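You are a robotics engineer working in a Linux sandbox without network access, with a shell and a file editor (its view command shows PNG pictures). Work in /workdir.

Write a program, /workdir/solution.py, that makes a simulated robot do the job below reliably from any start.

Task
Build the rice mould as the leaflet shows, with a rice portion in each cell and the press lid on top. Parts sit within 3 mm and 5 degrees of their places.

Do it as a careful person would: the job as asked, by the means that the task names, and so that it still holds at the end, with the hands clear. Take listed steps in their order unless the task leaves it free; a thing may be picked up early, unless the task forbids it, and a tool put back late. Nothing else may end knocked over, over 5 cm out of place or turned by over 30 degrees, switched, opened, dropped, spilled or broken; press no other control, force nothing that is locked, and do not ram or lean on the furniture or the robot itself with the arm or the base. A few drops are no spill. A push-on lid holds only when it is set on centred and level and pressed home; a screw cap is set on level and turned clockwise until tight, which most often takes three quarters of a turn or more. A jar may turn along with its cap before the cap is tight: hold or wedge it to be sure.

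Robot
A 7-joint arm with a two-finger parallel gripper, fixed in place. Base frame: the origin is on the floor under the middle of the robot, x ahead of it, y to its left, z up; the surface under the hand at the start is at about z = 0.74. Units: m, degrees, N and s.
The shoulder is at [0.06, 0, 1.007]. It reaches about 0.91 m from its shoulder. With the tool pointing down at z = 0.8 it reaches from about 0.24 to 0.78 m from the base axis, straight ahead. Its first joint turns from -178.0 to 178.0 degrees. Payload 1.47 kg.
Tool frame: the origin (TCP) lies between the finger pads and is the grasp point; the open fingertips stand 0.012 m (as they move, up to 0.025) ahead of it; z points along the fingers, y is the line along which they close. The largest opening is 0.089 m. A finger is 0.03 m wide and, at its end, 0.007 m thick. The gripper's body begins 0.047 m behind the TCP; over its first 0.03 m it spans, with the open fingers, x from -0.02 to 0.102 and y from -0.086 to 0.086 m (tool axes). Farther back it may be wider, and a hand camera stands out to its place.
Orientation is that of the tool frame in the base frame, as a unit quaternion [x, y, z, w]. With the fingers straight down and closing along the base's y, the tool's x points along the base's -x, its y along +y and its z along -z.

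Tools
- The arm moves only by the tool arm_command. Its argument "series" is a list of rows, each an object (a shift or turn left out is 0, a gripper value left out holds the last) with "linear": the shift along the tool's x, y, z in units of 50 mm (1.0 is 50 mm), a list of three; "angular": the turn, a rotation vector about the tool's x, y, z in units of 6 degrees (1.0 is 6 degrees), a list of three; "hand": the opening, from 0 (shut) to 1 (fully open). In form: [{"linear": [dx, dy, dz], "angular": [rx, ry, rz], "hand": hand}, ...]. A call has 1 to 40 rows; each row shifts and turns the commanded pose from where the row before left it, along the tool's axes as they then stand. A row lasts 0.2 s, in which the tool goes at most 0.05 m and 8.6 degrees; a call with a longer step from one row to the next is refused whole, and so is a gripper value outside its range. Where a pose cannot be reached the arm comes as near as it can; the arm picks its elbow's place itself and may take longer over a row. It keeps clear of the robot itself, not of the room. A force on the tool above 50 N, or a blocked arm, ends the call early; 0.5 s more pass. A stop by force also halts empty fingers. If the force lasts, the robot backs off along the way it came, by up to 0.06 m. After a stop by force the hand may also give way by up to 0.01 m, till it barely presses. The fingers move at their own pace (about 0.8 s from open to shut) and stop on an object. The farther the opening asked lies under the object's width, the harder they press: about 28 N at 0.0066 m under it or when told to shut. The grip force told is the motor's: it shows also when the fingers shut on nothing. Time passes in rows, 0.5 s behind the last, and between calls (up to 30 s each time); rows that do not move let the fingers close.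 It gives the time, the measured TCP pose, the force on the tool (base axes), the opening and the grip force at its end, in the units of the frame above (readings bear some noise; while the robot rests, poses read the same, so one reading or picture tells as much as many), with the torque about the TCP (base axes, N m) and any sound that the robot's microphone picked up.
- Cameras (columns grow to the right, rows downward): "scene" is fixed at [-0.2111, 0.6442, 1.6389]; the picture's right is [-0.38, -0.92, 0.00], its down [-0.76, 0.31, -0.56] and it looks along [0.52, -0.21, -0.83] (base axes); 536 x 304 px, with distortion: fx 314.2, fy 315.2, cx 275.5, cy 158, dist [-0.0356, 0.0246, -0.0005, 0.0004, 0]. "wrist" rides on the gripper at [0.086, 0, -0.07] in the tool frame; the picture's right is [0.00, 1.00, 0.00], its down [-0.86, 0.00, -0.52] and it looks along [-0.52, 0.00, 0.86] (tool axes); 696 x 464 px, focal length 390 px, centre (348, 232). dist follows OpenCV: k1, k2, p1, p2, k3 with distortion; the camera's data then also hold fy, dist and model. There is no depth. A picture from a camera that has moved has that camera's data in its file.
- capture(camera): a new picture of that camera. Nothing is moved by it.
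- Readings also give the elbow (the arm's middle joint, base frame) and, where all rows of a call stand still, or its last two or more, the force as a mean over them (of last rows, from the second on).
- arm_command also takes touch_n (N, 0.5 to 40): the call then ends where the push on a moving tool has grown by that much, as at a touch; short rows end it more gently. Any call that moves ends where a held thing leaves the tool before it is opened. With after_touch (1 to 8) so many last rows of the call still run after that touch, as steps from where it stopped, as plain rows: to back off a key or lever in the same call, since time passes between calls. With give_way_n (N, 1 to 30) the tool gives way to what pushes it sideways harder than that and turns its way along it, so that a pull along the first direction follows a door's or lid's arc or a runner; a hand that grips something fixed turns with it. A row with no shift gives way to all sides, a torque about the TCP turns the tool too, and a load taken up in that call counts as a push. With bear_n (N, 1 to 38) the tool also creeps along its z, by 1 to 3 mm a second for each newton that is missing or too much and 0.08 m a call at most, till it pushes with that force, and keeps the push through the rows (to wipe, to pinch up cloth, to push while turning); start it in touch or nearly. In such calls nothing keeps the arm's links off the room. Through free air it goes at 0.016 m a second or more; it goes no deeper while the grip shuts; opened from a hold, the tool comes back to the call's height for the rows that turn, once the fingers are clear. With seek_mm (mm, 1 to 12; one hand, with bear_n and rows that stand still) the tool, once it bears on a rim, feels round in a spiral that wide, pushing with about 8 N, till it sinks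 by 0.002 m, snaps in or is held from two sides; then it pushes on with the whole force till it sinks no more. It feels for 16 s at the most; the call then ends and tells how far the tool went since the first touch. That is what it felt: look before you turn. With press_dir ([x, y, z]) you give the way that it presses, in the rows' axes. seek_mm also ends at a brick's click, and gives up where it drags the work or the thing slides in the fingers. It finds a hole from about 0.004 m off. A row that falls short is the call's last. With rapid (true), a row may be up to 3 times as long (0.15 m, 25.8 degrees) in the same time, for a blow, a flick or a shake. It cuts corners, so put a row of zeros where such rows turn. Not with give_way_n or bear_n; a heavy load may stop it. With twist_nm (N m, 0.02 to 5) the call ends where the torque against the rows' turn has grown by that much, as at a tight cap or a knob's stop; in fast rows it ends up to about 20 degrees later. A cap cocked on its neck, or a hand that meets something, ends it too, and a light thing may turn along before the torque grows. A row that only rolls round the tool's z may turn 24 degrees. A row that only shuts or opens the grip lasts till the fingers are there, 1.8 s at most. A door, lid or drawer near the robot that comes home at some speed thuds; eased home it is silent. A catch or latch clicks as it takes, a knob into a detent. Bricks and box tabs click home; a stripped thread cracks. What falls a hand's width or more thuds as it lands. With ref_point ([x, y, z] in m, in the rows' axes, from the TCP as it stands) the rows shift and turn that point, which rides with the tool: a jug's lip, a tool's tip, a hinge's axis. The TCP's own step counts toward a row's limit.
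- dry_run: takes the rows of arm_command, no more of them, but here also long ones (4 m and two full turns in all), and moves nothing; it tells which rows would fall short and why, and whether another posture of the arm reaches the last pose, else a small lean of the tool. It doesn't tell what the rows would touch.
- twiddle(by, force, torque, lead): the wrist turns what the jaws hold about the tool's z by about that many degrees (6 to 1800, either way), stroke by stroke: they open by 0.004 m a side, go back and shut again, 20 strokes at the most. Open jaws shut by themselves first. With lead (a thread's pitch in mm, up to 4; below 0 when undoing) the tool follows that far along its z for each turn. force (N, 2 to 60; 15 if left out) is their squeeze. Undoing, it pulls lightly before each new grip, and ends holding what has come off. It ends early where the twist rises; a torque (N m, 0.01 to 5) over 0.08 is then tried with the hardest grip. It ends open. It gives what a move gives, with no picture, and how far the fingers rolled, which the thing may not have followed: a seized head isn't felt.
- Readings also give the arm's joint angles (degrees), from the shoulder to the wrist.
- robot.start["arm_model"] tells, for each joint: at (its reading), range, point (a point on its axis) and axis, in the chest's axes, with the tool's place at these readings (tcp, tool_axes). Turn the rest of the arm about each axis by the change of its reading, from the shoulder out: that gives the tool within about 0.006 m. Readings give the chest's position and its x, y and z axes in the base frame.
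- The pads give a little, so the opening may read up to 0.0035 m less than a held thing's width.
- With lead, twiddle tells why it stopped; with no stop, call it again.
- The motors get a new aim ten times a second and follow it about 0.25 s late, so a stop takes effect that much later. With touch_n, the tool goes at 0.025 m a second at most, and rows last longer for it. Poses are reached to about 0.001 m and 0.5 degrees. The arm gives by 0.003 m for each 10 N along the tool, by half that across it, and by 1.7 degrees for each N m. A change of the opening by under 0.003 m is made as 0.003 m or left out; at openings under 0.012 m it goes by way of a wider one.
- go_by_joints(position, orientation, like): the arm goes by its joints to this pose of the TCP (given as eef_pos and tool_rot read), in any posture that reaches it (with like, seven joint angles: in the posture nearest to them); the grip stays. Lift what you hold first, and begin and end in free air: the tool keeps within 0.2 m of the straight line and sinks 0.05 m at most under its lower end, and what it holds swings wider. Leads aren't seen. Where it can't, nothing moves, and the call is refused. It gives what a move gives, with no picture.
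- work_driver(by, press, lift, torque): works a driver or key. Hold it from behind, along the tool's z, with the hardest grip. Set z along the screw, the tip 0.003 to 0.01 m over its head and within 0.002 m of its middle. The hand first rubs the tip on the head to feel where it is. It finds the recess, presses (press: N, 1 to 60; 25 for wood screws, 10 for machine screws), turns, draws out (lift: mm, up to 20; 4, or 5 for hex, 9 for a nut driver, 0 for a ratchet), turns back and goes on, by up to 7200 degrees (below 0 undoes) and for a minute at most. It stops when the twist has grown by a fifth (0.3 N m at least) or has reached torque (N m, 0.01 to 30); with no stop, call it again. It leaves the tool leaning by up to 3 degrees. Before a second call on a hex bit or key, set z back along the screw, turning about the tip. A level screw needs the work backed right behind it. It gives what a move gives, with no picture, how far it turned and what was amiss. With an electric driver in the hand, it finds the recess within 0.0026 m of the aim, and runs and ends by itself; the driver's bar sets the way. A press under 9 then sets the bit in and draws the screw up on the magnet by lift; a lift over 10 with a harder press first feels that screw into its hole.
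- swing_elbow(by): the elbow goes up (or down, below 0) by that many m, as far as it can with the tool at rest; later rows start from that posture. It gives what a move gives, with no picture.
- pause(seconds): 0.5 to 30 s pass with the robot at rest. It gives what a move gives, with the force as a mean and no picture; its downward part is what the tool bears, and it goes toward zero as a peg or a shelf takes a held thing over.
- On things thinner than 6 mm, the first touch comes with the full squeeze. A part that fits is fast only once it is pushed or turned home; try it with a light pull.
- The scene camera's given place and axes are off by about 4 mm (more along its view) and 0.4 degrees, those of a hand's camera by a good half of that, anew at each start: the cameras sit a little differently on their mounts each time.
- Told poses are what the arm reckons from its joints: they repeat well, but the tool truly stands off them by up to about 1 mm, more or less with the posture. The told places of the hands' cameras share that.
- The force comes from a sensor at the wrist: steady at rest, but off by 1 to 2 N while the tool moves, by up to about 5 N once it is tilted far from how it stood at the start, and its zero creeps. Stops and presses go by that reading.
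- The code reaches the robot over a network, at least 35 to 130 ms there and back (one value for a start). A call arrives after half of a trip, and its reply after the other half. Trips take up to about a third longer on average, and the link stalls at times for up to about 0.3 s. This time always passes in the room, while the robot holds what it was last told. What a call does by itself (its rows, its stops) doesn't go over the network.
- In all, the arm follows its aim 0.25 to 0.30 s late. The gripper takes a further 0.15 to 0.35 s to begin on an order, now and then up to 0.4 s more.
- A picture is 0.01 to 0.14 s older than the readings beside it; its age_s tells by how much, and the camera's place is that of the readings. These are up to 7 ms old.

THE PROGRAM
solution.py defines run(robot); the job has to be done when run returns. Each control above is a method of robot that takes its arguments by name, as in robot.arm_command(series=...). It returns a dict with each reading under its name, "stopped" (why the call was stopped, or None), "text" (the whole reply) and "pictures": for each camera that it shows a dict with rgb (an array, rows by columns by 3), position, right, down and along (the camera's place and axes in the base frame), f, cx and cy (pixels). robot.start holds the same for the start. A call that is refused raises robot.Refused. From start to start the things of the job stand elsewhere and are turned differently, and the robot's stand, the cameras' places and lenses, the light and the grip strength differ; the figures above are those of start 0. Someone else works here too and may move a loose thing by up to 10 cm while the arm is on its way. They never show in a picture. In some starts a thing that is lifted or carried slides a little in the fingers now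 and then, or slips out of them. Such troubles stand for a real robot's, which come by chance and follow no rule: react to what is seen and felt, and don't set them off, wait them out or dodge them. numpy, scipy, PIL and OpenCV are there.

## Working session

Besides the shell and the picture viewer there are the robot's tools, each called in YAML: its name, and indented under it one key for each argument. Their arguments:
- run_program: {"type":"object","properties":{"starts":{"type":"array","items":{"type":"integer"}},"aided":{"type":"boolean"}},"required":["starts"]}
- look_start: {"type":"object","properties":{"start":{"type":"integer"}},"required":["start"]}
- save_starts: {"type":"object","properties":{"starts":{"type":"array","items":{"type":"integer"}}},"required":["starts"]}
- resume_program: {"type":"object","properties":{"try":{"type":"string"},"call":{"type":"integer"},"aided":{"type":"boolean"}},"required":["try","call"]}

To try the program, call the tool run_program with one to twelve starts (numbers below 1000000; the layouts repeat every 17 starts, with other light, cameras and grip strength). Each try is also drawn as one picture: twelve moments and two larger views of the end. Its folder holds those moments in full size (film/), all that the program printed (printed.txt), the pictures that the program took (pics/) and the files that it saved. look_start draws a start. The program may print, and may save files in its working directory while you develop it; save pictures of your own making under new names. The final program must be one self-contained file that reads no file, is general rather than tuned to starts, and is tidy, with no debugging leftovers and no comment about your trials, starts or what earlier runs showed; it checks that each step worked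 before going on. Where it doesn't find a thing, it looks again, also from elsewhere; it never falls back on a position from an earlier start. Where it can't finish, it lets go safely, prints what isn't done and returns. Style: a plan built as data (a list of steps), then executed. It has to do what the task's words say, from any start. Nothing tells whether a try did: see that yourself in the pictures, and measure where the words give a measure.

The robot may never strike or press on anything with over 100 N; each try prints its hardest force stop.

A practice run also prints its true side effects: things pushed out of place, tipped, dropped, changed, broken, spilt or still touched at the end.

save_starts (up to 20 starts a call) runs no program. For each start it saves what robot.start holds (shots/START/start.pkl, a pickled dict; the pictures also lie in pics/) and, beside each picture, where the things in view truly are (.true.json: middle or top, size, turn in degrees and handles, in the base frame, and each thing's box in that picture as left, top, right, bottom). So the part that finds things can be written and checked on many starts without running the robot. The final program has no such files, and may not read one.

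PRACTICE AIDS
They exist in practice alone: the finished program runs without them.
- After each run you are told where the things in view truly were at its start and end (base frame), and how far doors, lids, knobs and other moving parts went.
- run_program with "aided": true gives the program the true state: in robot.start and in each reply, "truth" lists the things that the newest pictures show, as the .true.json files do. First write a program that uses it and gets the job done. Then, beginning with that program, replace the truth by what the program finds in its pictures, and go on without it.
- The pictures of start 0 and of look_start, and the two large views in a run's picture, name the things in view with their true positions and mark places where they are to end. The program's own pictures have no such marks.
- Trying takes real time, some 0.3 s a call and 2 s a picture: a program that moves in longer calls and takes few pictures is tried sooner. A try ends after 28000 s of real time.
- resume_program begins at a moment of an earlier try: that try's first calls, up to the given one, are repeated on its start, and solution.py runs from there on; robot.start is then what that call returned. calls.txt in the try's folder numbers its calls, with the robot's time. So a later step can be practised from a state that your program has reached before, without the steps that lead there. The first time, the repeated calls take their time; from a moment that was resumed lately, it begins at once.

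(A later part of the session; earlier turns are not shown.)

```bash
cd /workdir && cat x_topple.py && diff src/70_take.py src_ctx9/70_take.py; cat src/70_take.py
```

```text
_take = take
DONE = []
def take(bench, part, grasp):
    if part.kind == "wall" and bench.missing("wall") == 1 and not DONE:
        DONE.append(1)
        out = np.sign(part.frame[:2, 1] @ part.frame[:2, 3]) * part.frame[:3, 1]
        tool = raised(pose(-0.028 * out) @ part.frame @ grasp.approach, 0.012)
        bench.fly(tool, opening=0.0)
        bench.arm.grip(0.088)
        bench.go(raised(pose(-0.02 * out) @ tool, 0.04))
        bench.look_again("wall", part.frame[:3, 3])
        dump(bench, "wall")
        raise Trouble("toppled")
    _take(bench, part, grasp)
PLAN = PLAN[:4]
253c253
<     """Free ways along which a flat part can be dragged to where it can be taken: the point to press and the moves."""
---
>     """Straight ways, as lists of shifts, along which a flat part can slide into the open without being stopped."""
256,271c256,263
<     shares, ways = np.linspace(0, 1, 8), []
<     for length, heading in itertools.product((0.04, 0.07, 0.11, 0.15, 0.19), range(0, 360, 15)):
<         shift = length * level(0, 0, 0, yaw_of(frame) + heading)[:3, 0]
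<         ways.append((part.frame[:3, 3], [pose(share * shift) for share in shares]))
<     # A wall that is dragged by one end swings round its other end.
<     for turn, end in itertools.product((25, -25, 35, -35, 45, -45), (X, -X) * (part.name == "wall")):
<         pivot = pose(apply(frame, -half * end))
<         ways.append((apply(part.frame, 0.85 * half * end),
<                      [pivot @ level(0, 0, 0, share * turn) @ inverse(pivot) for share in shares]))
<     for point, way in ways:
<         nearly = Part(part.kind, way[-2] @ part.frame)
<         if (clear_of([(way[-1] @ frame, half)], obstacles, 0.008 if part.name == "wall" else 0.025)
<                 and all(clearance((move @ frame, half), box) > room
<                         for move in way for box, room in zip(obstacles, least))
<                 and choose_grasp(bench, nearly, [nearly], [(None, nearly.frame)], but=part)):
<             yield point, way
---
>     for length, heading in itertools.product((0.04, 0.07, 0.11), range(0, 360, 15)):
>         end = length * level(0, 0, 0, yaw_of(frame) + heading)[:3, 0]
>         way = [pose(shift) for shift in np.linspace(0 * end, end, 8)]
>         in_reach = 0.3 < bench.joints.radius(frame[:3, 3] + end) < 0.7
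>         if (in_reach and clear_of([(way[-1] @ frame, half)], obstacles, 0.025)
>                 and all(clearance((shift @ frame, half), box) > room
>                         for shift in way for box, room in zip(obstacles, least))):
>             yield way
275,279c267,271
<     """Drag a flat part that is hemmed in or far off into the open, with shut fingers. Returns where to look for it."""
<     arm, obstacles = bench.arm, bench.obstacles(but=part)
<     for (point, way), lean in ((one, lean) for one in ways_out(bench, part) for lean in (0, 15, 30, 45)):
<         slants = [pose((0, 0, 0.015 * np.sin(np.radians(lean))), (0, pitch, 0)) @ DOWN for pitch in {lean, -lean}]
<         tools = [level(*point, yaw) @ slant @ pose(-Z * fingertip(0)) for yaw in range(0, 360, 30) for slant in slants]
---
>     """Drag a flat part that lies hemmed in into the open, under the shut fingertips. Returns where to look for it."""
>     arm, obstacles, top = bench.arm, bench.obstacles(but=part), part.frame[:3, 3]
>     for way, lean in itertools.product(ways_out(bench, part), (0, 15, 30)):
>         slants = [pose((0, 0, 0.004 * (lean > 0)), (0, pitch, 0)) @ DOWN for pitch in {lean, -lean}]
>         tools = [level(*top, yaw) @ slant @ pose(-Z * fingertip(0)) for yaw in range(0, 360, 30) for slant in slants]
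281,282c273
<                    if bench.joints.near_enough(tool)
<                    and all(has_room(bench, raised(move @ tool, 0.003), 0, obstacles) for move in way)]
---
>                    if all(has_room(bench, raised(shift @ tool, 0.003), 0, obstacles) for shift in way)]
285c276
<             note("  slide", show(way[-1]), show(tool), way[-1])  #dev
---
>             note("  slide", show(way[-1]), show(tool))  #dev
289,290c280
<                 arm.move(*[move @ arm.goal for move in way], step=0.006, bear_n=4,
<                          press_dir=(-arm.goal[2, :3]).tolist())
---
>                 arm.move(way[-1] @ arm.goal, step=0.004, bear_n=4, press_dir=(-arm.goal[2, :3]).tolist())
293,294c283,284
<             return (way[-1] @ part.frame)[:3, 3]
<     return part.frame[:3, 3]
---
>             return apply(way[-1], top)
>     return top

# ---------------------------------------------------------------- taking a part

# A way to grip a part. Its frame lies in the middle of the top of what is gripped, with the fingers shutting along y.
# Then come the width between the pads, how deep the fingertips may bite, how far along x the grip may be,
# the greatest pitch and roll of the hand, and the cost of choosing this way.
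Grip = collections.namedtuple("Grip", "frame width bites offsets pitch roll cost")
# A chosen grasp: the tool's pose in the loose part's frame as the fingers shut, their opening before,
# the part as it is then held in the tool's frame, and the place that it is bound for.
Grasp = collections.namedtuple("Grasp", "grip approach opening held place")
CROSSWISE = level(0, 0, 0, 90)
GRIPS = {
    "wall": [Grip(pose(), 0.012, (0.033, 0.027, 0.021),
                  (0, 0.02, -0.02, 0.04, -0.04, 0.07, -0.07, 0.10, -0.10), 30, 55, 0)],
    "divider": [Grip(pose(), 0.004, (0.025, 0.020, 0.016), (0, 0.01, -0.01), 30, 45, 0)],
    "rice": [Grip(pose(), 0.033, (0.019,), (0,), 30, 0, 0), Grip(CROSSWISE, 0.051, (0.023, 0.019), (0,), 36, 0, 40)],
    "lid": [Grip(pose((0, 0, HANDLE[2])), 0.022, (0.024, 0.021, 0.018), (0, 0.025, -0.025), 30, 45, 0)],
    "flat wall": [Grip(pose(), 0.050, (0.010,), (0, 0.03, -0.03, 0.06, -0.06, 0.09, -0.09, 0.11, -0.11), 42, 0, 0)],
    "flat divider": [Grip(pose(), 0.040, (0.0035,), (0, 0.015, -0.015), 30, 0, 0),
                     Grip(CROSSWISE, 0.066, (0.0035,), (0, 0.008, -0.008, 0.015, -0.015), 0, 0, 5)],
}
SLACK = 0.015
LIGHT_SQUEEZE = 0.0025
GREATEST_LEAN = 57


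def grasp_options(part, solids):
    """All grasps of a part that is read as one of these solids, the least slanted first.

    A hand that is rolled rolls the part along as it lifts, so the part is then held with no roll, but less deep.
    """
    options = [(grip.cost + 250 * abs(along) + 0.7 * abs(pitch) + abs(roll) + 700 * (grip.bites[0] - bite),
                solid, grip, along, pitch, roll, bite)
               for solid in solids for grip in GRIPS[solid.kind]
               for along, bite in itertools.product(grip.offsets, grip.bites)
               for pitch in range(-grip.pitch, grip.pitch + 1, 6) for roll in range(-grip.roll, grip.roll + 1, 5)]
    for _, solid, grip, along, pitch, roll, bite in sorted(options, key=lambda option: option[0]):
        angles = np.radians([roll, pitch])
        (cos_roll, cos_pitch), (sin_roll, sin_pitch) = np.cos(angles), np.sin(angles)
        frame = solid.frame @ grip.frame
        kept = bite * cos_roll - grip.width * abs(sin_roll)
        upright = frame[2, :3] @ (sin_pitch, -sin_roll * cos_pitch, cos_roll * cos_pitch)
        if kept < 0.003 or upright < np.cos(np.radians(GREATEST_LEAN)):
            continue
        side, span = np.copysign(0.5, roll), grip.width * cos_roll + bite * abs(sin_roll)
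        tips = fingertip(grip.width) * cos_pitch + 0.015 * abs(sin_pitch)
        slant = pose(turn=(0, pitch, 0)) @ DOWN
        tool = frame @ pose((along, -side * grip.width, -bite), (roll, 0, 0)) @ pose((0, side * span, tips)) @ slant
        hold = grip.frame @ pose((along, 0, tips - kept)) @ slant
        OPT[:] = [solid.kind, along, pitch, roll, bite, grip.width]  #dev
        approach = inverse(part.frame) @ tool
        yield [Grasp(grip, approach @ turn, span + SLACK, Part(solid.kind, inverse(hold @ turn)), None)
               for turn in (np.eye(4), HALF_TURN)]


def lookout(bench, part, tool):
    """A pose behind the grasp pose from which the hand sees the part, or None if the arm cannot get to one."""
    long = part.name in ("wall", "lid")
    backs = ((0.06, 0, -0.09), (0.02, 0, -0.12), (-0.02, 0, -0.15)) * long + ((0, 0, -0.06), (0, 0, -0.09))
    # Rice portions run into each other in a flat view, so the camera stays high for them.
    hands = [level(*tool[:3, 3], yaw_of(tool)) @ DOWN] * int(part.kind == "rice" and tool[2, 0] < 0) + [tool]
    for there in (hand @ pose(back) for hand in hands for back in backs):
        if np.isfinite(bench.joints.strain(there, bench.drawn_in(bench.above(there)))):
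            return there
    return None


def has_room(bench, tool, opening, obstacles):
    """Whether the hand and the wrist keep clear of the table and of these boxes."""
    hand = hand_boxes(tool, opening) + bench.joints.wrist_boxes(tool)
    return lowest(hand) > TABLE + 0.001 and clear_of(hand, obstacles, 0.001)


def choose_grasp(bench, part, solids, places, but=None):
    """The best grasp that is in reach and clear of all else, both here and at one of the places, or None."""
    joints, obstacles = bench.joints, bench.obstacles(but or part)
    own = part.boxes()[:1] if part.kind == "lid" else []
    for pair in grasp_options(part, solids):
        choices = []
        for grasp in pair:
            tool = part.frame @ grasp.approach
            eye_height = (inverse(grasp.held.frame) @ MOUNT)[2, 3]
            if not (eye_height > (0.04 if grasp.held.kind in ("wall", "lid") else 0.02) and joints.near_enough(tool)
                    and clear_of(hand_boxes(pose(), 0)[-1:], grasp.held.boxes(), 0.006)
                    and has_room(bench, tool, grasp.opening, obstacles + own)
                    and has_room(bench, tool @ pose((0, 0, -0.06)), FULL_OPENING, obstacles)):
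                continue
            # A rice portion is measured best from high above it.
            bonus = 1000 * eye_height if part.kind == "rice" else 0
            for place, frame in places:
                there = frame @ inverse(grasp.held.frame)
                let_go_at = raised(there, 0.03 if part.kind == "rice" else 0.004)
                if has_room(bench, let_go_at, grasp.grip.width + SLACK, obstacles):
                    choices.append((joints.strain(tool, there) - bonus, grasp._replace(place=place)))
        for strain, grasp in sorted(choices, key=lambda choice: choice[0]):
            if np.isfinite(strain) and lookout(bench, part, part.frame @ grasp.approach) is not None:
                note("grasp", OPT[0].replace(" ", "_"), "r %.3f" % joints.radius(part.frame[:3, 3]), *OPT[1:], "eye %.3f" % (inverse(grasp.held.frame) @ MOUNT)[2, 3])  #dev
                return grasp
    return None


def confirm(bench, view, part):
    """Fit a loose part afresh in a close picture. False if it is not there."""
    old, others = part.frame, bench.standing(but=part)
    if part.kind == "rice":
        seen = [other for _, other in bench.findings(view, "rice")]
        bench.loose += [other for other in seen
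                        if all(gap(other.frame, known.frame) > 0.025 for known in bench.spare("rice"))]
        for other in seen:
            turn = wrap(yaw_of(other.frame) - yaw_of(old), 180)
            if gap(other.frame, old) < 0.015 and abs(turn) < 25:
                part.frame = level(*other.frame[:3, 3], yaw_of(old) + turn)
                note("  confirm rice", show(inverse(old) @ part.frame), true_off(bench, part))  #dev
                return True
        return False
    if part.kind != "divider":
        if lean_of(part.frame) > 10:
            return fit([view], part, others, 0, (0.0003,) * 3 + (0.3,) * 3) > 0.55
        quality = fit([view], part, others, reach=0.006 if part.flat else 0.012)
        note("  confirm %.2f" % quality, ends_match(view, part), show(inverse(old) @ part.frame), true_off(bench, part))  #dev
        return quality > (0.55 if part.name == "divider" or ends_match(view, part) else 0.8)
    quality = fit([view], part, others, 0.008, (0, 0.01, 0, 4.0, 0, 2.0), (1, 3))
    slide = divider_slide(view, part, ends=(-1,), spread=(0.02, 0.0001))
    note("  confirm %.2f" % quality, slide, show(inverse(old) @ part.frame), true_off(bench, Part("divider", part.frame @ pose(slide if slide is not None else (0, 0, 0)))))  #dev
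    if quality < 0.55 or slide is None:
        return False
    part.frame = part.frame @ pose(slide)
    foot = (0, 0, -SIZE["divider"][2])
    shift = (apply(part.frame, foot) - apply(old, foot)) * (1, 1, 0)
    for rack in bench.spare("rack"):
        if rack.covers(old[:3, 3]):
            for other in [rack] + [other for other in bench.spare("divider") if other is not part and not other.flat]:
                other.frame = pose(shift) @ other.frame
    return True


def holds(bench):
    """Whether the fingers stand as they should on the part that was taken."""
    reading = bench.arm.reading
    return abs(reading["grip_width"] - bench.grasp.grip.width) < 0.0035 and reading["grasp_force"] > 1.0


def take(bench, part, grasp):
    """Look at the part from close by, grip it and lift it."""
    arm = bench.arm
    bench.reached_for.append(part.frame)
    bench.fly(lookout(bench, part, part.frame @ grasp.approach), opening=FULL_OPENING)
    if not confirm(bench, arm.look(), part):
        dump(bench, part.name)  #dev
        bench.look_again(part.name, part.frame[:3, 3])
        raise Trouble(f"the {part.name} is not where it was")
    tool = part.frame @ grasp.approach
    before = tool @ pose((0, 0, -0.04))
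    bench.go(before, opening=grasp.opening, rest=2)
    arm.rest()
    if arm.move(before, tool, step=0.005, touch_n=3 if part.name == "rice" else 5):
        bench.go(before)
        bench.look_again(part.name, part.frame[:3, 3])
        raise Trouble(f"the fingers met something on their way to the {part.name}")
    if grasp.held.kind == "flat divider":
        # A plate this thin is pinched with the fingertips on the floor; they reach farther as they shut.
        growth = fingertip(grasp.grip.width) - fingertip(grasp.opening)
        if arm.move(raised(tool, -growth - 0.004), step=0.001, touch_n=2):
            note("  floor", show(inverse(tool) @ arm.tool), growth, arm.reading["wrist_force"])  #dev
            tool = raised(tool, arm.tool[2, 3] + growth - 0.0005 - tool[2, 3])
        bench.go(tool)
    arm.grip(grasp.grip.width - LIGHT_SQUEEZE if part.name == "rice" or grasp.held.flat else 0)
    note("  grip", arm.opening, arm.reading["grasp_force"], arm.reading["wrist_force"], show(inverse(tool) @ arm.tool))  #dev
    bench.loose.remove(part)
    bench.held, bench.grasp, bench.taken_at, bench.tries_in_hand = copy.copy(grasp.held), grasp, tool, 0
    bench.go(raised(tool, 0.03))
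    if not holds(bench):
        raise Trouble(f"the {part.name} is not in the fingers")


def let_go(bench):
    """Open the fingers a little, draw them back and open them wide. Rice is eased out, so that it falls straight."""
    arm = bench.arm
    for slack in (0.001, 0.0045) if bench.held.kind == "rice" else (SLACK,):
        arm.grip(bench.grasp.grip.width + slack)
        note("  let go", arm.opening, arm.reading["grasp_force"], arm.reading["wrist_force"])  #dev
    bench.held = None
    bench.go(raised(arm.goal, 0.05))
    bench.go(arm.goal, opening=FULL_OPENING, rest=4)


def set_down(bench, tool):
    """Lower the held part until it touches, with the tool at about that pose, and leave it there."""
    bench.fly(raised(tool, 0.025))
    bench.arm.move(raised(tool, -0.004), step=0.002, touch_n=3)
    part, = bench.carried(bench.arm.tool)
    let_go(bench)
    return part


def put_back(bench):
    """Free the hand: a wall is stood on the middle of the base, any other part where it was taken."""
    if bench.held.kind == "wall":
        frames = [bench.base.frame @ level(0, 0, SIZE["wall"][2], turn) for turn in (0, 180)]
        frame = min(frames, key=lambda frame: bench.joints.strain(frame @ inverse(bench.held.frame)))
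        set_down(bench, frame @ inverse(bench.held.frame))
        bench.loose.append(Part("wall", frame))
    else:
        part = set_down(bench, bench.taken_at)
        bench.look_again(part.name, part.frame[:3, 3])


def ledges(bench, part):
    """Places where a flat part can lie with a long edge out over a thing's side, as (that thing, pose on it)."""
    out = []
    for ledge in [bench.base] * (bench.missing("wall") > 0) + bench.spare("rack") + bench.spare("lid"):
        others = [box for other in bench.standing(but=part) for box in other.boxes()[other is ledge:]]
        for turn in (0, 90, 180, 270):
            length, width = SIZE[ledge.kind][:2][::-1 if turn % 180 else 1]
            for along in (0, -0.07, 0.07) if length > 0.2 and part.name == "divider" else (0,):
                on_it = level(0, 0, 0, turn) @ pose((along, width / 2 - 0.005, SIZE[part.kind][2]))
                if clear_of(Part(part.kind, ledge.frame @ on_it).boxes(), others, 0.004):
                    out.append((ledge, on_it))

    def awkwardness(item):
        frame = item[0].frame @ item[1]
        return abs(wrap(yaw_of(frame) - 90 - bench.joints.bearing(frame[:3, 3]))) + 40 * (item[0].kind == "lid")

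    return sorted(out, key=awkwardness)


def lay_on_ledge(bench, part, places):
    """Move a flat part to where a finger can get under it. Returns the part there, or None if there is no way."""
    for ledge, on_it in ledges(bench, part):
        laid = Part(part.kind, ledge.frame @ on_it)
        if not choose_grasp(bench, laid, laid.uprights()[:1], places, but=part):
            continue
        either_way = [(on_it @ turn, laid.frame @ turn) for turn in (np.eye(4), HALF_TURN)]
        grasp = choose_grasp(bench, part, [part], either_way)
        if grasp:
            note("  ledge", ledge.kind, show(on_it))  #dev
            take(bench, part, grasp)
            bench.fly(raised(ledge.frame @ grasp.place @ inverse(bench.held.frame), 0.09))
            view, seen = bench.arm.look(), Part(ledge.kind, ledge.frame)
            others = bench.carried(view.tool) + [other for other in bench.standing() if other is not ledge]
            if fit([view], seen, others, reach=0.008) > 0.6:
                note("  ledge moved", show(inverse(ledge.frame) @ seen.frame))  #dev
                ledge.frame = seen.frame
            if not holds(bench):
                raise Trouble(f"the {part.name} has left the fingers")
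            set_down(bench, ledge.frame @ grasp.place @ inverse(bench.held.frame))
            bench.loose.append(Part(part.kind, ledge.frame @ on_it))
            return bench.loose[-1]
    return None


def ways_out(bench, part):
    """Free ways along which a flat part can be dragged to where it can be taken: the point to press and the moves."""
    obstacles, ((frame, half),) = bench.obstacles(but=part), part.boxes()
    least = [min(clearance((frame, half), box), 0.002) - 0.0015 for box in obstacles]
    shares, ways = np.linspace(0, 1, 8), []
    for length, heading in itertools.product((0.04, 0.07, 0.11, 0.15, 0.19), range(0, 360, 15)):
        shift = length * level(0, 0, 0, yaw_of(frame) + heading)[:3, 0]
        ways.append((part.frame[:3, 3], [pose(share * shift) for share in shares]))
    # A wall that is dragged by one end swings round its other end.
    for turn, end in itertools.product((25, -25, 35, -35, 45, -45), (X, -X) * (part.name == "wall")):
        pivot = pose(apply(frame, -half * end))
        ways.append((apply(part.frame, 0.85 * half * end),
                     [pivot @ level(0, 0, 0, share * turn) @ inverse(pivot) for share in shares]))
    for point, way in ways:
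        nearly = Part(part.kind, way[-2] @ part.frame)
        if (clear_of([(way[-1] @ frame, half)], obstacles, 0.008 if part.name == "wall" else 0.025)
                and all(clearance((move @ frame, half), box) > room
                        for move in way for box, room in zip(obstacles, least))
                and choose_grasp(bench, nearly, [nearly], [(None, nearly.frame)], but=part)):
            yield point, way


def slide_out(bench, part):
    """Drag a flat part that is hemmed in or far off into the open, with shut fingers. Returns where to look for it."""
    arm, obstacles = bench.arm, bench.obstacles(but=part)
    for (point, way), lean in ((one, lean) for one in ways_out(bench, part) for lean in (0, 15, 30, 45)):
        slants = [pose((0, 0, 0.015 * np.sin(np.radians(lean))), (0, pitch, 0)) @ DOWN for pitch in {lean, -lean}]
        tools = [level(*point, yaw) @ slant @ pose(-Z * fingertip(0)) for yaw in range(0, 360, 30) for slant in slants]
        choices = [(bench.joints.strain(tool, way[-1] @ tool), tool) for tool in tools
                   if bench.joints.near_enough(tool)
                   and all(has_room(bench, raised(move @ tool, 0.003), 0, obstacles) for move in way)]
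        strain, tool = min(choices, key=lambda choice: choice[0], default=(np.inf, None))
        if np.isfinite(strain):
            note("  slide", show(way[-1]), show(tool), way[-1])  #dev
            bench.fly(raised(tool, 0.02), opening=0)
            if arm.move(raised(tool, -0.008), step=0.002, touch_n=2):
                note("  on it", show(inverse(tool) @ arm.tool), arm.reading["wrist_force"])  #dev
                arm.move(*[move @ arm.goal for move in way], step=0.006, bear_n=4,
                         press_dir=(-arm.goal[2, :3]).tolist())
                note("  slid", show(arm.tool), arm.reading["wrist_force"])  #dev
            bench.go(raised(arm.goal, 0.03))
            return (way[-1] @ part.frame)[:3, 3]
    return part.frame[:3, 3]


def fetch(bench, name, indices):
    """Take a loose part of that name for one of these places: the easiest that can be had."""
    if not bench.spare(name):
        bench.look_again(name, (bench.spare("rack") + [bench.base])[0].frame[:3, 3] if name == "divider" else None)
    turns = (0,) if name == "wall" else (0, 180)
    places = [(index, bench.place(name, index) @ level(0, 0, 0, turn)) for index in indices for turn in turns]

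    def rank(part):
        """What may lie in the way comes first; what was missed or lies crowded comes last."""
        in_way = part.flat or bench.base.covers(part.frame[:3, 3])
        missed = sum(gap(part.frame, frame) < 0.02 for frame in bench.reached_for)
        crowded = not clear_of(part.boxes(), bench.obstacles(but=part), 0.02)
        return not in_way, missed, crowded, bench.joints.radius(part.frame[:3, 3])

    for part in sorted(bench.spare(name), key=rank):
        grasp = choose_grasp(bench, part, part.uprights(), places)
        if part.flat and not grasp:
            part = lay_on_ledge(bench, part, places)
            grasp = part and choose_grasp(bench, part, part.uprights(), places)
        if grasp:
            return take(bench, part, grasp)
    for part in bench.spare(name)[:1]:
        on_table = part.flat and lowest(part.boxes()) < TABLE + 0.005
        bench.look_again(name, slide_out(bench, part) if on_table else part.frame[:3, 3])
    raise Trouble(f"no {name} can be taken as it lies")
OPT = []  #dev
```

```bash
cd /workdir && for s in 2 6 15; do echo "=== $s"; sed -n '/== wall 2/,$p' runs/056_start$s/printed.txt | grep -vE '^ \[' | cut -c1-200; done; cat t_far.py; cat src/80_steps.py
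```

```text
=== 2
  70.9 == wall 2
  70.9 grasp wall r 0.784 0 6 15 0.033 0.012 eye 0.077
  89.8 survey {'wall': [(0.84, 'flat wall')]}
 118.5   askew [0.96 0.96 0.96] flat wall [801.35 319.83 752.94 | -0.14 -0.38 89.14]
 118.5   stray at [801.79 320.25 752.00 | 0.00 0.00 89.05]
 118.5   TRUTH [('wall', [0.801, 0.32, 0.746], -91.0, 90), ('wall', [0.567, 0.005, 0.781], -73.0, 0)]
wall 2: toppled
 118.5 TROUBLE toppled
 118.5 grasp wall r 0.426 0 -18 35 0.033 0.012 eye 0.049
 118.5 grasp wall r 0.732 0 -30 50 0.033 0.012 eye 0.121
 118.5 grasp flat_wall r 0.789 -0.09 -36 0 0.01 0.05 eye 0.124
 118.5   slide [-34.30 20.57 0.00 | 0.00 0.00 0.00] [791.31 314.20 780.46 | -161.14 -43.18 -43.18] [[ 1.          0.          0.         -0.03430455]
 138.6   on it [0.44 -0.11 -0.60 | 0.11 0.03 0.03] [-0.2, 0.0, 0.4]
 140.7   slid [757.93 334.23 781.49 | -160.96 -43.00 -43.52] [0.6, -0.9, 3.9]
 146.8 survey {'wall': [(0.84, 'flat wall')]}
 176.3   askew [0.98 0.98 0.98] flat wall [772.20 337.39 752.39 | -0.06 -0.32 81.69]
 176.3   stray at [772.32 337.56 752.00 | 0.00 0.00 81.64]
wall 2: no wall can be taken as it lies
 176.3 TROUBLE no wall can be taken as it lies
 176.3 grasp wall r 0.426 0 -18 35 0.033 0.012 eye 0.049
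 176.3 grasp flat_wall r 0.788 -0.03 -30 0 0.01 0.05 eye 0.035
 176.3   ledge base [0.00 51.00 12.00 | 0.00 0.00 0.00]
 198.8   confirm 0.93 2 [-1.06 -0.28 0.00 | 0.00 0.00 -0.13] T(0.5 0.5 0.0 yaw 0 tilt 90)
 204.8   grip 0.05 16.5 [-0.1, 0.4, 0.0] [0.51 0.12 0.26 | -0.13 0.10 -0.15]
 219.5   let go 0.0648 0.0 [0.1, 0.1, -0.1]
 222.6 grasp wall r 0.426 0 -18 35 0.033 0.012 eye 0.049
 230.9   confirm 0.94 2 [-1.49 0.67 0.00 | 0.00 0.00 -0.16] T(1.2 -1.2 0.0 yaw -0 tilt 90)
 237.3   grip 0.0199 26.5 [-4.7, 0.0, 14.8] [0.24 -5.40 -2.77 | 1.42 0.09 -0.79]
 239.5   dip 0.023
 245.9   inhand 0.0119 26.9 T(2.2 0.3 2.1 yaw 1 tilt 179)
 245.9   hold quality 0.97
 245.9   held [0.74 0.20 2.71 | -0.00 -0.25 0.32] T(1.3 0.1 -0.6 yaw 0 tilt 179)
 245.9   track [1.] [-0.00 -0.00 0.00 | 0.00 0.00 -0.00] [-0.02 -0.58 0.00 | 0.00 0.00 -0.18]
 251.7   inhand 0.0119 26.6 T(1.1 0.1 -0.0 yaw -0 tilt 180)
 251.7   hold quality 0.98
 251.7   held [-0.11 0.01 0.12 | 0.00 0.05 -0.01] T(1.2 0.1 -0.2 yaw -0 tilt 180)
 251.7   track [0.98] [-0.00 -0.44 0.00 | 0.00 0.00 -0.10] [0.44 -0.76 0.00 | 0.00 0.00 -0.37]
 254.5   seat 0 [-2.37 -0.29 -7.62 | -0.03 0.03 -0.16] [-0.4, 0.0, -1.5] [-0.08, -0.04, 0.0]
 261.6   seat 0.0015 [-0.07 -0.07 -0.59 | -0.01 -0.13 -0.16] [-0.5, 0.0, 0.1] [-0.01, -0.01, 0.05]
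 262.9   let go 0.0276 0.2 [-0.2, 0.0, -0.3]
 266.4   check 1.00 [-0.42 -0.06 0.73 | 0.00 0.07 -0.00]
 266.4   placed T(1.0 -0.2 0.0 yaw -0 tilt 180)
END                                                                                                                                                                                                     
=== 6
  84.4 == wall 2
  84.4 grasp wall r 0.868 0.07 30 10 0.033 0.012 eye 0.102
 103.8 survey {'wall': [(0.84, 'flat wall')]}
 135.0   askew [0.95 0.95 0.95 0.95] flat wall [875.86 347.25 752.18 | 0.30 0.01 68.29]
 135.0   stray at [875.99 347.37 752.00 | 0.00 0.00 68.22]
 135.0   TRUTH [('wall', [0.877, 0.347, 0.746], -112.0, 90), ('wall', [0.547, 0.059, 0.781], -22.0, 0)]
wall 2: toppled
 135.0 TROUBLE toppled
 135.0 grasp wall r 0.455 0 0 35 0.033 0.012 eye 0.075
 135.0 grasp wall r 0.738 0 -24 40 0.027 0.012 eye 0.045
 135.0 grasp flat_wall r 0.878 -0.11 -42 0 0.01 0.05 eye 0.126
 135.0 grasp flat_wall r 0.870 -0.09 -42 0 0.01 0.05 eye 0.126
 135.0 grasp flat_wall r 0.863 -0.09 -36 0 0.01 0.05 eye 0.124
 135.0 grasp flat_wall r 0.889 -0.11 -42 0 0.01 0.05 eye 0.126
 135.0 grasp flat_wall r 0.873 -0.09 -42 0 0.01 0.05 eye 0.126
 135.0 grasp flat_wall r 0.858 -0.09 -30 0 0.01 0.05 eye 0.121
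 135.0 grasp flat_wall r 0.845 -0.06 -36 0 0.01 0.05 eye 0.124
 135.0 grasp flat_wall r 0.835 -0.06 -30 0 0.01 0.05 eye 0.121
 135.0 grasp flat_wall r 0.891 -0.11 -42 0 0.01 0.05 eye 0.126
 135.0 grasp flat_wall r 0.867 -0.09 -36 0 0.01 0.05 eye 0.124
 135.0 grasp flat_wall r 0.843 -0.06 -30 0 0.01 0.05 eye 0.121
 135.0 grasp flat_wall r 0.823 0 -42 0 0.01 0.05 eye 0.126
 135.0 grasp flat_wall r 0.806 -0.03 -24 0 0.01 0.05 eye 0.116
 135.0 grasp flat_wall r 0.896 -0.11 -36 0 0.01 0.05 eye 0.124
 135.0 grasp flat_wall r 0.862 -0.06 -36 0 0.01 0.05 eye 0.124
 135.0 grasp flat_wall r 0.830 -0.06 -24 0 0.01 0.05 eye 0.116
 135.0 grasp flat_wall r 0.801 0 -30 0 0.01 0.05 eye 0.121
 135.0 grasp flat_wall r 0.778 -0.03 -12 0 0.01 0.05 eye 0.066
 135.0 grasp flat_wall r 0.901 -0.11 -36 0 0.01 0.05 eye 0.124
 135.0 grasp flat_wall r 0.859 -0.09 -24 0 0.01 0.05 eye 0.116
 135.0 grasp flat_wall r 0.817 0 -36 0 0.01 0.05 eye 0.124
 135.0 grasp flat_wall r 0.780 -0.03 -12 0 0.01 0.05 eye 0.102
 135.0 grasp flat_wall r 0.750 0 -12 0 0.01 0.05 eye 0.102
 135.0 grasp flat_wall r 0.915 -0.09 -42 0 0.01 0.05 eye 0.126
 135.0 grasp flat_wall r 0.860 -0.03 -36 0 0.01 0.05 eye 0.124
 135.0   slide [-111.23 434.45 0.00 | 0.00 0.00 -25.00] [824.52 238.71 780.46 | -161.14 -43.18 -43.18] [[ 0.90630779  0.42261826  0.         -0.11123376]
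 156.3   on it [0.09 -0.97 -0.01 | 0.06 -0.21 0.02] [0.3, -0.3, 2.4]
 161.1   slid [736.50 302.98 780.51 | -172.61 -6.98 -46.33] [0.6, -0.5, 4.0]
 167.3 survey {'wall': [(0.89, 'flat wall')]}
 197.7   askew [0.97 0.97 0.97 0.97] flat wall [831.43 380.34 751.87 | 0.64 0.11 45.77]
 197.7   stray at [831.37 380.36 752.00 | 0.00 0.00 45.75]
wall 2: no wall can be taken as it lies
 197.7 TROUBLE no wall can be taken as it lies
 197.7 grasp wall r 0.455 0 0 35 0.033 0.012 eye 0.075
 197.7 grasp flat_wall r 0.860 -0.06 -24 0 0.01 0.05 eye 0.116
 197.7   ledge base [0.00 51.00 12.00 | 0.00 0.00 0.00]
 210.4   confirm 0.96 1 [0.20 -0.32 0.00 | 0.00 0.00 -0.01] T(-0.7 -1.1 0.0 yaw 0 tilt 90)
 216.4   grip 0.05 16.6 [0.9, -0.6, 1.5] [-0.14 -0.39 0.34 | 0.19 -0.02 -0.17]
 232.5   let go 0.0648 0.0 [0.3, -0.1, 1.3]
 235.3 grasp wall r 0.455 0 0 35 0.033 0.012 eye 0.075
 236.2   dip 0.043
 244.3   confirm 0.85 0 [-1.50 -0.57 0.00 | 0.00 0.00 -0.56] T(-0.8 1.4 0.0 yaw -0 tilt 90)
 250.0   grip 0.0216 26.6 [-1.8, -0.2, 12.6] [0.72 -4.10 -2.03 | 1.24 -0.17 -0.25]
 252.1   dip 0.053
 259.1   inhand 0.0119 26.8 T(-0.8 0.8 4.5 yaw 0 tilt 0)
 259.1   hold quality 0.99
 259.1   held [0.13 -0.22 4.98 | 0.00 0.01 -0.08] T(-0.9 1.0 -0.5 yaw 0 tilt 0)
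 259.1   track [0.97] [0.00 -1.04 0.00 | 0.00 0.00 0.00] [0.51 -1.03 -0.00 | 0.00 0.00 -0.07]
 264.7   inhand 0.0119 27.1 T(-0.2 1.0 -0.9 yaw 0 tilt 0)
 264.7   hold quality 1.00
 264.7   held [0.00 0.01 -0.02 | 0.00 -0.06 -0.02] T(-0.2 1.0 -0.9 yaw 0 tilt 0)
 264.7   track [0.99] [-0.00 0.63 0.00 | 0.00 0.00 -0.06] [0.19 0.75 -0.00 | 0.00 0.00 -0.23]
 267.7   seat 0 [-0.03 -0.21 -4.88 | -0.23 -0.00 0.03] [1.0, -0.1, -1.0] [-0.03, 0.06, 0.02]
 274.9   seat 0.0015 [-0.09 -0.08 -0.48 | 0.04 0.18 0.03] [0.1, 0.1, 1.1] [-0.06, -0.08, 0.0]
 276.2   let go 0.0273 0.2 [0.6, 0.1, 0.8]
 279.5   check 0.96 [-0.02 0.10 0.67 | -0.00 -0.07 -0.07]
 279.5   placed T(-0.9 0.5 0.0 yaw 0 tilt 0)
END                                                                                                                                                                                                     
=== 15
  75.1 == wall 2
  75.1 grasp wall r 0.797 0 12 15 0.033 0.012 eye 0.085
  93.3 survey {'wall': [(0.84, 'flat wall')]}
 121.8   askew [0.95 0.95 0.95] flat wall [829.83 276.41 752.90 | 0.35 0.40 82.75]
 121.8   stray at [830.05 276.55 752.00 | 0.00 0.00 82.76]
 121.8   TRUTH [('wall', [0.831, 0.276, 0.746], -97.0, 90), ('wall', [0.628, -0.043, 0.781], -79.0, 0)]
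wall 2: toppled
 121.8 TROUBLE toppled
 121.8 grasp wall r 0.486 0 -6 35 0.033 0.012 eye 0.067
 121.8 grasp wall r 0.755 0 -30 55 0.033 0.012 eye 0.124
 121.8 grasp flat_wall r 0.808 -0.11 -42 0 0.01 0.05 eye 0.126
 121.8   slide [-24.49 31.62 0.00 | 0.00 0.00 0.00] [819.57 270.50 780.46 | -161.14 -43.18 -43.18] [[ 1.          0.          0.         -0.0244927 ]
 141.5   on it [-1.16 0.52 -0.87 | -0.26 -0.20 -0.19] [-0.1, 0.0, 0.5]
 143.5   slid [795.58 301.53 780.53 | -161.23 -43.38 -43.55] [1.0, 0.1, 3.8]
 149.6 survey {'wall': [(0.84, 'flat wall')]}
 178.5   askew [0.95 0.95 0.95] flat wall [807.19 307.84 752.53 | 0.03 0.17 82.04]
 178.5   stray at [807.29 307.85 752.00 | 0.00 0.00 82.05]
wall 2: no wall can be taken as it lies
 178.5 TROUBLE no wall can be taken as it lies
 178.5 grasp wall r 0.486 0 -6 35 0.033 0.012 eye 0.067
 178.5 grasp flat_wall r 0.808 -0.09 -42 0 0.01 0.05 eye 0.126
 178.5   ledge base [0.00 51.00 12.00 | 0.00 0.00 0.00]
 196.7   confirm 0.98 1 [-0.28 -0.09 0.00 | 0.00 0.00 0.05] T(0.5 -0.6 0.0 yaw -0 tilt 90)
 202.4   grip 0.0501 17.0 [0.3, 0.2, -0.1] [0.69 0.16 0.04 | -0.16 -0.03 -0.06]
 206.0   dip 0.199
 225.2   let go 0.0647 0.0 [-0.2, 0.3, -0.1]
 228.1 grasp wall r 0.486 0 -6 35 0.033 0.012 eye 0.067
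 229.1   dip 0.05
 238.2   confirm 0.94 2 [-0.51 0.18 0.00 | 0.00 0.00 0.37] T(-0.7 -0.2 0.0 yaw -1 tilt 90)
 244.2   grip 0.0199 27.8 [-5.5, 1.1, 12.2] [-0.23 -5.96 -2.51 | 1.37 0.23 -0.48]
 246.2   dip 0.025
 252.9   inhand 0.012 27.8 T(-0.7 -0.4 2.1 yaw -0 tilt 1)
 252.9   hold quality 0.97
 252.9   held [-0.71 -0.13 2.65 | 0.00 -0.09 0.04] T(-0.0 -0.2 -0.5 yaw -1 tilt 1)
 252.9   track [1.] [0.00 -0.00 0.00 | 0.00 0.00 -0.00] [-0.08 -0.15 0.00 | 0.00 0.00 -0.10]
 258.4   inhand 0.012 27.6 T(-0.0 -0.3 -0.9 yaw -1 tilt 0)
 258.4   hold quality 0.97
 258.4   held [-0.04 -0.01 0.03 | 0.00 0.04 -0.04] T(0.0 -0.3 -0.9 yaw -0 tilt 0)
 258.4   track [1.] [0.00 -0.31 0.00 | 0.00 0.00 -0.02] [-0.21 -0.19 0.00 | 0.00 0.00 -0.15]
 262.0   seat 0 [0.17 -0.10 -0.61 | 0.04 -0.15 0.16] [-0.2, 0.2, 0.0] [0.04, 0.02, 0.04]
 263.2   let go 0.0272 0.0 [-0.2, 0.1, -0.2]
 266.3   check 1.00 [-0.60 0.12 0.33 | 0.00 -0.00 -0.13]
 266.3   placed T(-0.4 -0.2 0.0 yaw -0 tilt 0)
END                                                                                                                                                                                                     
import sys,time
from core import *
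import core
from t_plan import bench
class Done(Exception): pass
def probe(b,part):
    places=[(i,b.place('wall',i)) for i in (0,1) if ('wall',i) not in b.built]
    got=[]
    def fly(t,opening=None): raise Done(t)
    b.fly=fly
    core.note=lambda *a: got.append(a)
    if choose_grasp(b,part,part.uprights(),places): return 'direct'
    try:
        lay_on_ledge(b,part,places)
    except Done: return 'ledge'
    try:
        slide_out(b,part)
    except Done as d:
        mv=got[-1][3]; sh=(mv@part.frame-part.frame)[:3,3]
        lean=lean_of(d.args[0])
        part.frame=mv@part.frame
        r='slide %.2f turn %.0f lean %.0f'%(np.linalg.norm(sh),yaw_of(mv),lean)
        try: lay_on_ledge(b,part,places)
        except Done: return r+' ok'
        return r+' STUCK'
    return 'NOWAY'
for n in map(int,sys.argv[1:]):
    out=[]
    for k in (0,1):
      for side in (-1,1):
        b=bench(n); t0=time.time()
        walls=sorted(b.spare('wall'),key=lambda p:b.joints.radius(p.frame[:3,3]))
        if k==1: b.loose.remove(walls[0]); b.built['wall',0]=place_of('wall',0)
        w=walls[k]; b.loose.remove(w)
        f=w.frame@pose((0,side*0.04,0)); p=Part('flat wall',level(f[0,3],f[1,3],TABLE+0.012,yaw_of(f)))
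        if not clear_of(p.boxes(),b.obstacles(),0): out.append('(on other)'); continue
        b.loose.append(p); r=b.joints.radius(p.frame[:3,3])
        out.append('w%d r%.2f %s %.0fs'%(k,r,probe(b,p),time.time()-t0))
    print(n,'; '.join(out),flush=True)

# ---------------------------------------------------------------- putting a part in

# Where the hand stops to look on its way in: ahead of, beside and above its place.
STATIONS = {"wall": ((0.07, 0, 0.07), (0, 0, 0.02)), "divider": ((0, 0, 0.055),),
            "rice": ((0, 0, 0.06),), "lid": ((0, 0.13, 0.08),)}
# How deep each part goes into its fit, and the play of the lid's pads along the mould.
ENTRY = {"wall": GROOVE_DEPTH, "divider": SIZE["divider"][2], "lid": LID_PADS}
LID_PLAY = 0.0056


def hold_in(view, held, grip):
    """The true pose of a held part, which may have slid in the fingers. None if it is not made out."""
    if held.kind == "rice":
        length, width, height = SIZE["rice"]
        span, rounding = (length, 0.01) if grip.width == width else (width, 0.015)
        middle = held.frame @ grip.frame @ pose(-Z * height / 2)
        slide = slide_of(view, "rice", middle, (span / 2, height / 2), rounding, (1,), (0.005, 0.0005))
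        if slide is None or abs(slide[0]) > 0.012:
            return None
        # A slide downward looks just like a small shift along the fingers' width, so only half of that is believed.
        return held.frame @ pose(apply(grip.frame, slide - np.clip(slide / 2, -0.002, 0.002)))
    if held.kind == "divider":
        slide = divider_slide(view, held, ends=(1, -1), spread=(0.005, 0.005))
        if slide is None:
            # A divider that has not slid down may have its far end just outside the picture.
            slide = divider_slide(view, held, ends=(1,), spread=(0.005, 0.0005))
            if slide is None or abs(slide[0]) > 0.004:
                return None
        held.frame = held.frame @ pose(slide)
        return held.frame if fit([view], held, (), 0, (0, 0.001, 0, 0.1, 0, 0.5)) > 0.4 else None
    if held.kind == "wall":
        turns, spread, search = (np.eye(4), HALF_TURN), (0.005, 0.001, 0.004, 0.1, 4.0, 0.5), (0, 2, 4)
        best, frame = 0.55, None
    else:
        # The lid's edges may not show against the base; it then goes by its grasp and by touch.
        turns, spread, search = (np.eye(4),), (0, 0.0002, 0.004, 0.1, 4.0, 0.3), (2, 4)
        best, frame = 0.7, held.frame
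    for slide in np.arange(0, grip.bites[0] + 0.002, 0.008):
        for turn in turns:
            part = Part(held.kind, raised(held.frame @ turn, -slide))
            quality = fit([view], part, (), 0.008, spread, search) - 3 * slide
            if quality > best:
                best, frame = quality, part.frame
        if best > 0.8:
            break
    note("  hold quality %.2f" % best)  #dev
    return frame


def check_hold(bench, view):
    name = bench.held.kind
    note("  inhand", bench.arm.opening, bench.arm.reading["grasp_force"], true_off(bench, bench.carried(view.tool)[0]))  #dev
    if not holds(bench):
        raise Trouble(f"the {name} has left the fingers")
    frame = hold_in(view, *bench.carried(view.tool), bench.grasp.grip)
    if frame is None:
        raise Trouble(f"the {name} does not sit in the fingers as it should")
    note("  held", show(inverse(view.tool @ bench.held.frame) @ frame), true_off(bench, Part(name, frame)))  #dev
    bench.held.frame = inverse(view.tool) @ frame


def tool_for(bench, index):
    """The tool pose that brings the held part to its place, the easier way round."""
    kind = bench.held.kind
    turns = (0,) if kind == "wall" else (0, 180)
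    tools = [bench.place(kind, index) @ level(0, 0, 0, turn) @ inverse(bench.held.frame) for turn in turns]
    return min(tools, key=bench.joints.strain)


def feel(bench, *targets, **options):
    """Move the held part until it touches something. Returns whether it did."""
    stopped = bench.arm.move(*targets, **options)
    if not holds(bench):
        raise Trouble(f"the {bench.held.kind} has left the fingers")
    return bool(stopped)


def seat(bench, tool):
    """Lower the held part into its fit, feeling round for it if it stands on the rim. Returns whether it went in."""
    arm, entry = bench.arm, ENTRY[bench.held.kind]
    feel(bench, raised(tool, entry + 0.004), step=0.005, touch_n=3)
    for size in (0, 0.0015, 0.003):
        if size:
            ring = ((0, 1), (0, -1), (1, -1), (1, 1), (-1, 1), (-1, -1), (0, 0))
            way = level(0, 0, 0, yaw_of(tool))[:3, :2]
            feel(bench, *[pose(size * way @ corner) @ arm.goal for corner in ring], step=0.0008, bear_n=4,
                 press_dir=(-arm.goal[2, :3]).tolist())
            feel(bench, raised(tool, arm.goal[2, 3] - tool[2, 3] + 0.001))
        feel(bench, raised(tool, -0.005), step=0.002, touch_n=3)
        note("  seat", size, show(inverse(tool) @ arm.tool), arm.reading["wrist_force"], arm.reading["ft_torque"])  #dev
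        if arm.tool[2, 3] < tool[2, 3] + min(0.4 * entry, 0.006):
            return True
        if arm.tool[2, 3] > tool[2, 3] + entry + 0.004:
            break
    return False


def centre_lid(bench):
    """The lid's pads have play between the dividers: feel for both ends of it and stop in the middle."""
    arm, along = bench.arm, bench.base.frame[:3, 0]
    middle, ends = raised(arm.goal, 0.002), []
    for sign in (1, -1):
        feel(bench, middle, step=0.002, rest=2)
        if feel(bench, pose(sign * (LID_PLAY + 0.003) * along) @ middle, step=0.0007, touch_n=2.5):
            ends.append((arm.tool - middle)[:3, 3] @ along)
    note("  centre", np.round(ends, 4))  #dev
    if len(ends) == 2 and abs(ends[0] - ends[1] - LID_PLAY) < 0.004:
        middle = pose(np.mean(ends) * along) @ middle
    feel(bench, middle, step=0.002, rest=2)
    feel(bench, raised(middle, -0.006), step=0.001, touch_n=2)


def put(bench):
    """Bring the held part to its place and let go of it."""
    arm, kind, index = bench.arm, bench.held.kind, bench.grasp.place
    for ahead, aside, height in STATIONS[kind]:
        tool = tool_for(bench, index)
        bench.fly(pose(level(0, 0, 0, yaw_of(tool))[:3, :3] @ (ahead, aside, height)) @ tool)
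        view = arm.look()
        check_hold(bench, view)
        bench.follow_base(view)
        if bench.walls_lean():
            raise Trouble("a wall leans in its groove")
    tool = tool_for(bench, index)
    if np.linalg.norm(turn_of(inverse(arm.goal) @ tool)) > 25:
        raise Trouble(f"the {kind} has to come in the other way round")
    if kind == "rice":
        tool = raised(tool, MOULD_TOP + 0.002 - lowest(finger_boxes(tool, bench.grasp.grip.width)))
        bench.go(raised(tool, 0.022))
        if feel(bench, tool, step=0.004, touch_n=2) and arm.tool[2, 3] > tool[2, 3] + 0.004:
            raise Trouble("the rice portion does not go in")
    elif kind == "lid":
        bench.go(raised(tool, 0.08))
        if not seat(bench, tool):
            raise Trouble("the lid does not go in")
        centre_lid(bench)
    elif not seat(bench, tool):
        bench.go(raised(arm.goal, ENTRY[kind] + 0.01))
        bench.find_base_again()
        raise Trouble(f"the {kind} does not go in")
    let_go(bench)


def verify(bench, kind, index):
    """Look at the place of a part that has left the hand, and note it as built in if it sits there."""
    if kind == "lid":
        sides = [bench.base.frame @ level(0, 0, 0, turn) @ pose((0.03, 0, 0.2)) @ DOWN for turn in (90, -90)]
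        bench.fly(min(sides, key=bench.joints.strain))
    view = bench.arm.look()
    if kind in ("divider", "rice"):
        bench.track(view)
    place, others = bench.place(kind, index), bench.standing()
    part = Part(kind, place)
    if kind == "rice":
        ridge = view.project(apply(place, [(x, y, -0.003) for x in (-0.012, 0, 0.012) for y in (-0.005, 0, 0.005)]))
        seen = view.sample(view.colour(kind), ridge).mean() > 0.6
        note("  check rice", view.sample(view.colour(kind), ridge).mean())  #dev
    elif kind == "divider":
        quality = fit([view], part, others, 0.003, (0, 0.002, 0, 0, 0, 2.0), (1,))
        slide = divider_slide(view, part, ends=(-1,), spread=(0.0001, 0.02))
        seen = quality > 0.6 and slide is not None
        part.frame = part.frame @ pose(slide if seen else (0, 0, 0))
        note("  check %.2f" % quality, show(inverse(place) @ part.frame))  #dev
    else:
        quality = fit([view], part, (), 0.012, (0.01, 0.01, 0.005, 0.2, 2.0, 3.0), (0, 1, 2))
        seen = quality > 0.6
        note("  check %.2f" % quality, show(inverse(place) @ part.frame))  #dev
    off = inverse(place) @ part.frame
    note("  placed", true_off(bench, Part(kind, bench.base.frame @ place_of(kind, index))))  #dev
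    if seen and np.abs(off[:3, 3]).max() < 0.0045 and np.linalg.norm(turn_of(off)) < 3:
        bench.built[kind, index] = place_of(kind, index)
        return
    if seen:
        bench.loose.append(part)
    else:
        bench.look_again(kind, place[:3, 3])
    raise Trouble(f"the {kind} does not sit in its place")


def right_walls(bench):
    """Pinch each wall by its top, so that one that leans in its groove stands upright again."""
    arm = bench.arm
    for index in (0, 1):
        place = bench.base.frame @ place_of("wall", index)
        tools = [place @ level(0, 0, fingertip(0.012) - 0.006, turn) @ DOWN for turn in (0, 180)]
        tool = min(tools, key=bench.joints.strain)
        bench.fly(raised(tool, 0.015), opening=0.03)
        if not arm.move(tool, step=0.003, touch_n=3):
            arm.grip(SIZE["wall"][1] + 0.001)
            arm.grip(0.03)
        bench.built["wall", index] = place_of("wall", index)
    bench.go(raised(arm.goal, 0.05), opening=FULL_OPENING)
    bench.follow_base(arm.look())


def true_off(bench, part):  #dev
    truth = bench.arm.truth  #dev
    if not truth:  #dev
        return ""  #dev
    truth = truth["things"] if isinstance(truth, dict) else truth  #dev
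    mid = apply(part.frame, (0, 0, 0.004 if part.kind == "lid" else -SIZE[part.kind][2] / 2))  #dev
    c = [t for t in truth if part.name in t["name"] and "rack" not in t["name"]]  #dev
    if not c:  #dev
        return "T none"  #dev
    t = min(c, key=lambda t: np.linalg.norm(t["centre"] - mid))  #dev
    d = (t["centre"] - mid) @ part.frame[:3, :3] * 1000  #dev
    return "T(%.1f %.1f %.1f yaw %.0f tilt %.0f)" % (*d, wrap(t["yaw"] + 90 * (part.name in ("rice", "divider")) - yaw_of(part.frame), 180), t["tilt"])  #dev
def dump(bench, kind):  #dev
    truth = bench.arm.truth or []  #dev
    truth = truth["things"] if isinstance(truth, dict) else truth  #dev
    note("  TRUTH", [(t["name"][-4:], t["centre"], t["yaw"], t["tilt"]) for t in truth if kind in t["name"]])  #dev


# ---------------------------------------------------------------- the plan

def measure_base(bench):
    """Find the base and use it to measure how the wrist camera sits."""
    found = bench.survey({"base": 1})
    if not found:
        raise Trouble("the base is not to be seen")
    bench.arm.correction = calibrate(bench.look_round(found[0].frame[:3, 3], ROUND_THE_BASE), found[0])
    note("cal", show(bench.arm.correction), show(found[0].frame))  #dev
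    bench.base = found[0]


def find_parts(bench):
    bench.restock({"wall": 2, "rack": 1, "rice": 3, "lid": 1})
    bench.loose += [divider for rack in bench.spare("rack") for divider in dividers_in(rack)]


def after_slip(bench):
    """The fingers have lost their part: see where it has gone. It may even have dropped into its place."""
    (part,), place = bench.carried(bench.arm.tool), bench.grasp.place
    note("LOST", part.kind, show(part.frame))  #dev
    bench.held = None
    bench.go(raised(bench.arm.goal, 0.03), opening=FULL_OPENING, rest=4)
    if not part.flat and gap(part.frame, bench.place(part.kind, place)) < 0.01:
        return verify(bench, part.kind, place)
    bench.look_again(part.name, part.frame[:3, 3])
    dump(bench, part.name)  #dev


def build(bench, name, indices, count):
    """Build in parts of that name, at these places, until so many of them sit there."""
    if bench.held and not holds(bench):
        after_slip(bench)
    if bench.held and (bench.tries_in_hand >= 2 or bench.held.flat or bench.walls_lean()):
        put_back(bench)
    if bench.walls_lean():
        right_walls(bench)
    free = [index for index in indices if (name, index) not in bench.built]
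    if len(indices) - len(free) < count:
        if not bench.held:
            fetch(bench, name, free)
        bench.tries_in_hand += 1
        put(bench)
        verify(bench, name, bench.grasp.place)


def clear_hand(bench):
    """Lay down what is still held and lift the open hand clear."""
    if bench.held and holds(bench):
        put_back(bench)
    bench.held = None
    bench.go(raised(bench.above(bench.arm.goal), 0.02), opening=FULL_OPENING)


PLAN = ([("find the base", measure_base, ()), ("find the parts", find_parts, ())]
        + [(f"wall {count}", build, ("wall", (0, 1), count)) for count in (1, 2)]
        + [(f"divider {index + 1}", build, ("divider", (index,), 1)) for index in (0, 5, 2, 3, 1, 4)]
        + [(f"rice portion {index + 1}", build, ("rice", (index,), 1)) for index in range(5)]
        + [("press lid", build, ("lid", (0,), 1))])


def attempt(robot, bench, name, step, arguments, tries):
    """Run a step until it works. Returns whether it did."""
    for _ in range(tries):
        try:
            step(bench, *arguments)
            return True
        except (Trouble, robot.Refused) as trouble:
            print(f"{name}: {trouble}")
            note("TROUBLE", str(trouble)[:70])  #dev
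    return False


def run(robot):
    bench = Bench(robot)
    for number, (name, step, arguments) in enumerate(PLAN):
        note("==", name)  #dev
        if not attempt(robot, bench, name, step, arguments, tries=7):
            print("Not done:", ", ".join(name for name, _, _ in PLAN[number:]))
            break
    attempt(robot, bench, "clear the hand", clear_hand, (), tries=3)
    print("END" + " " * 3000)  #dev
```

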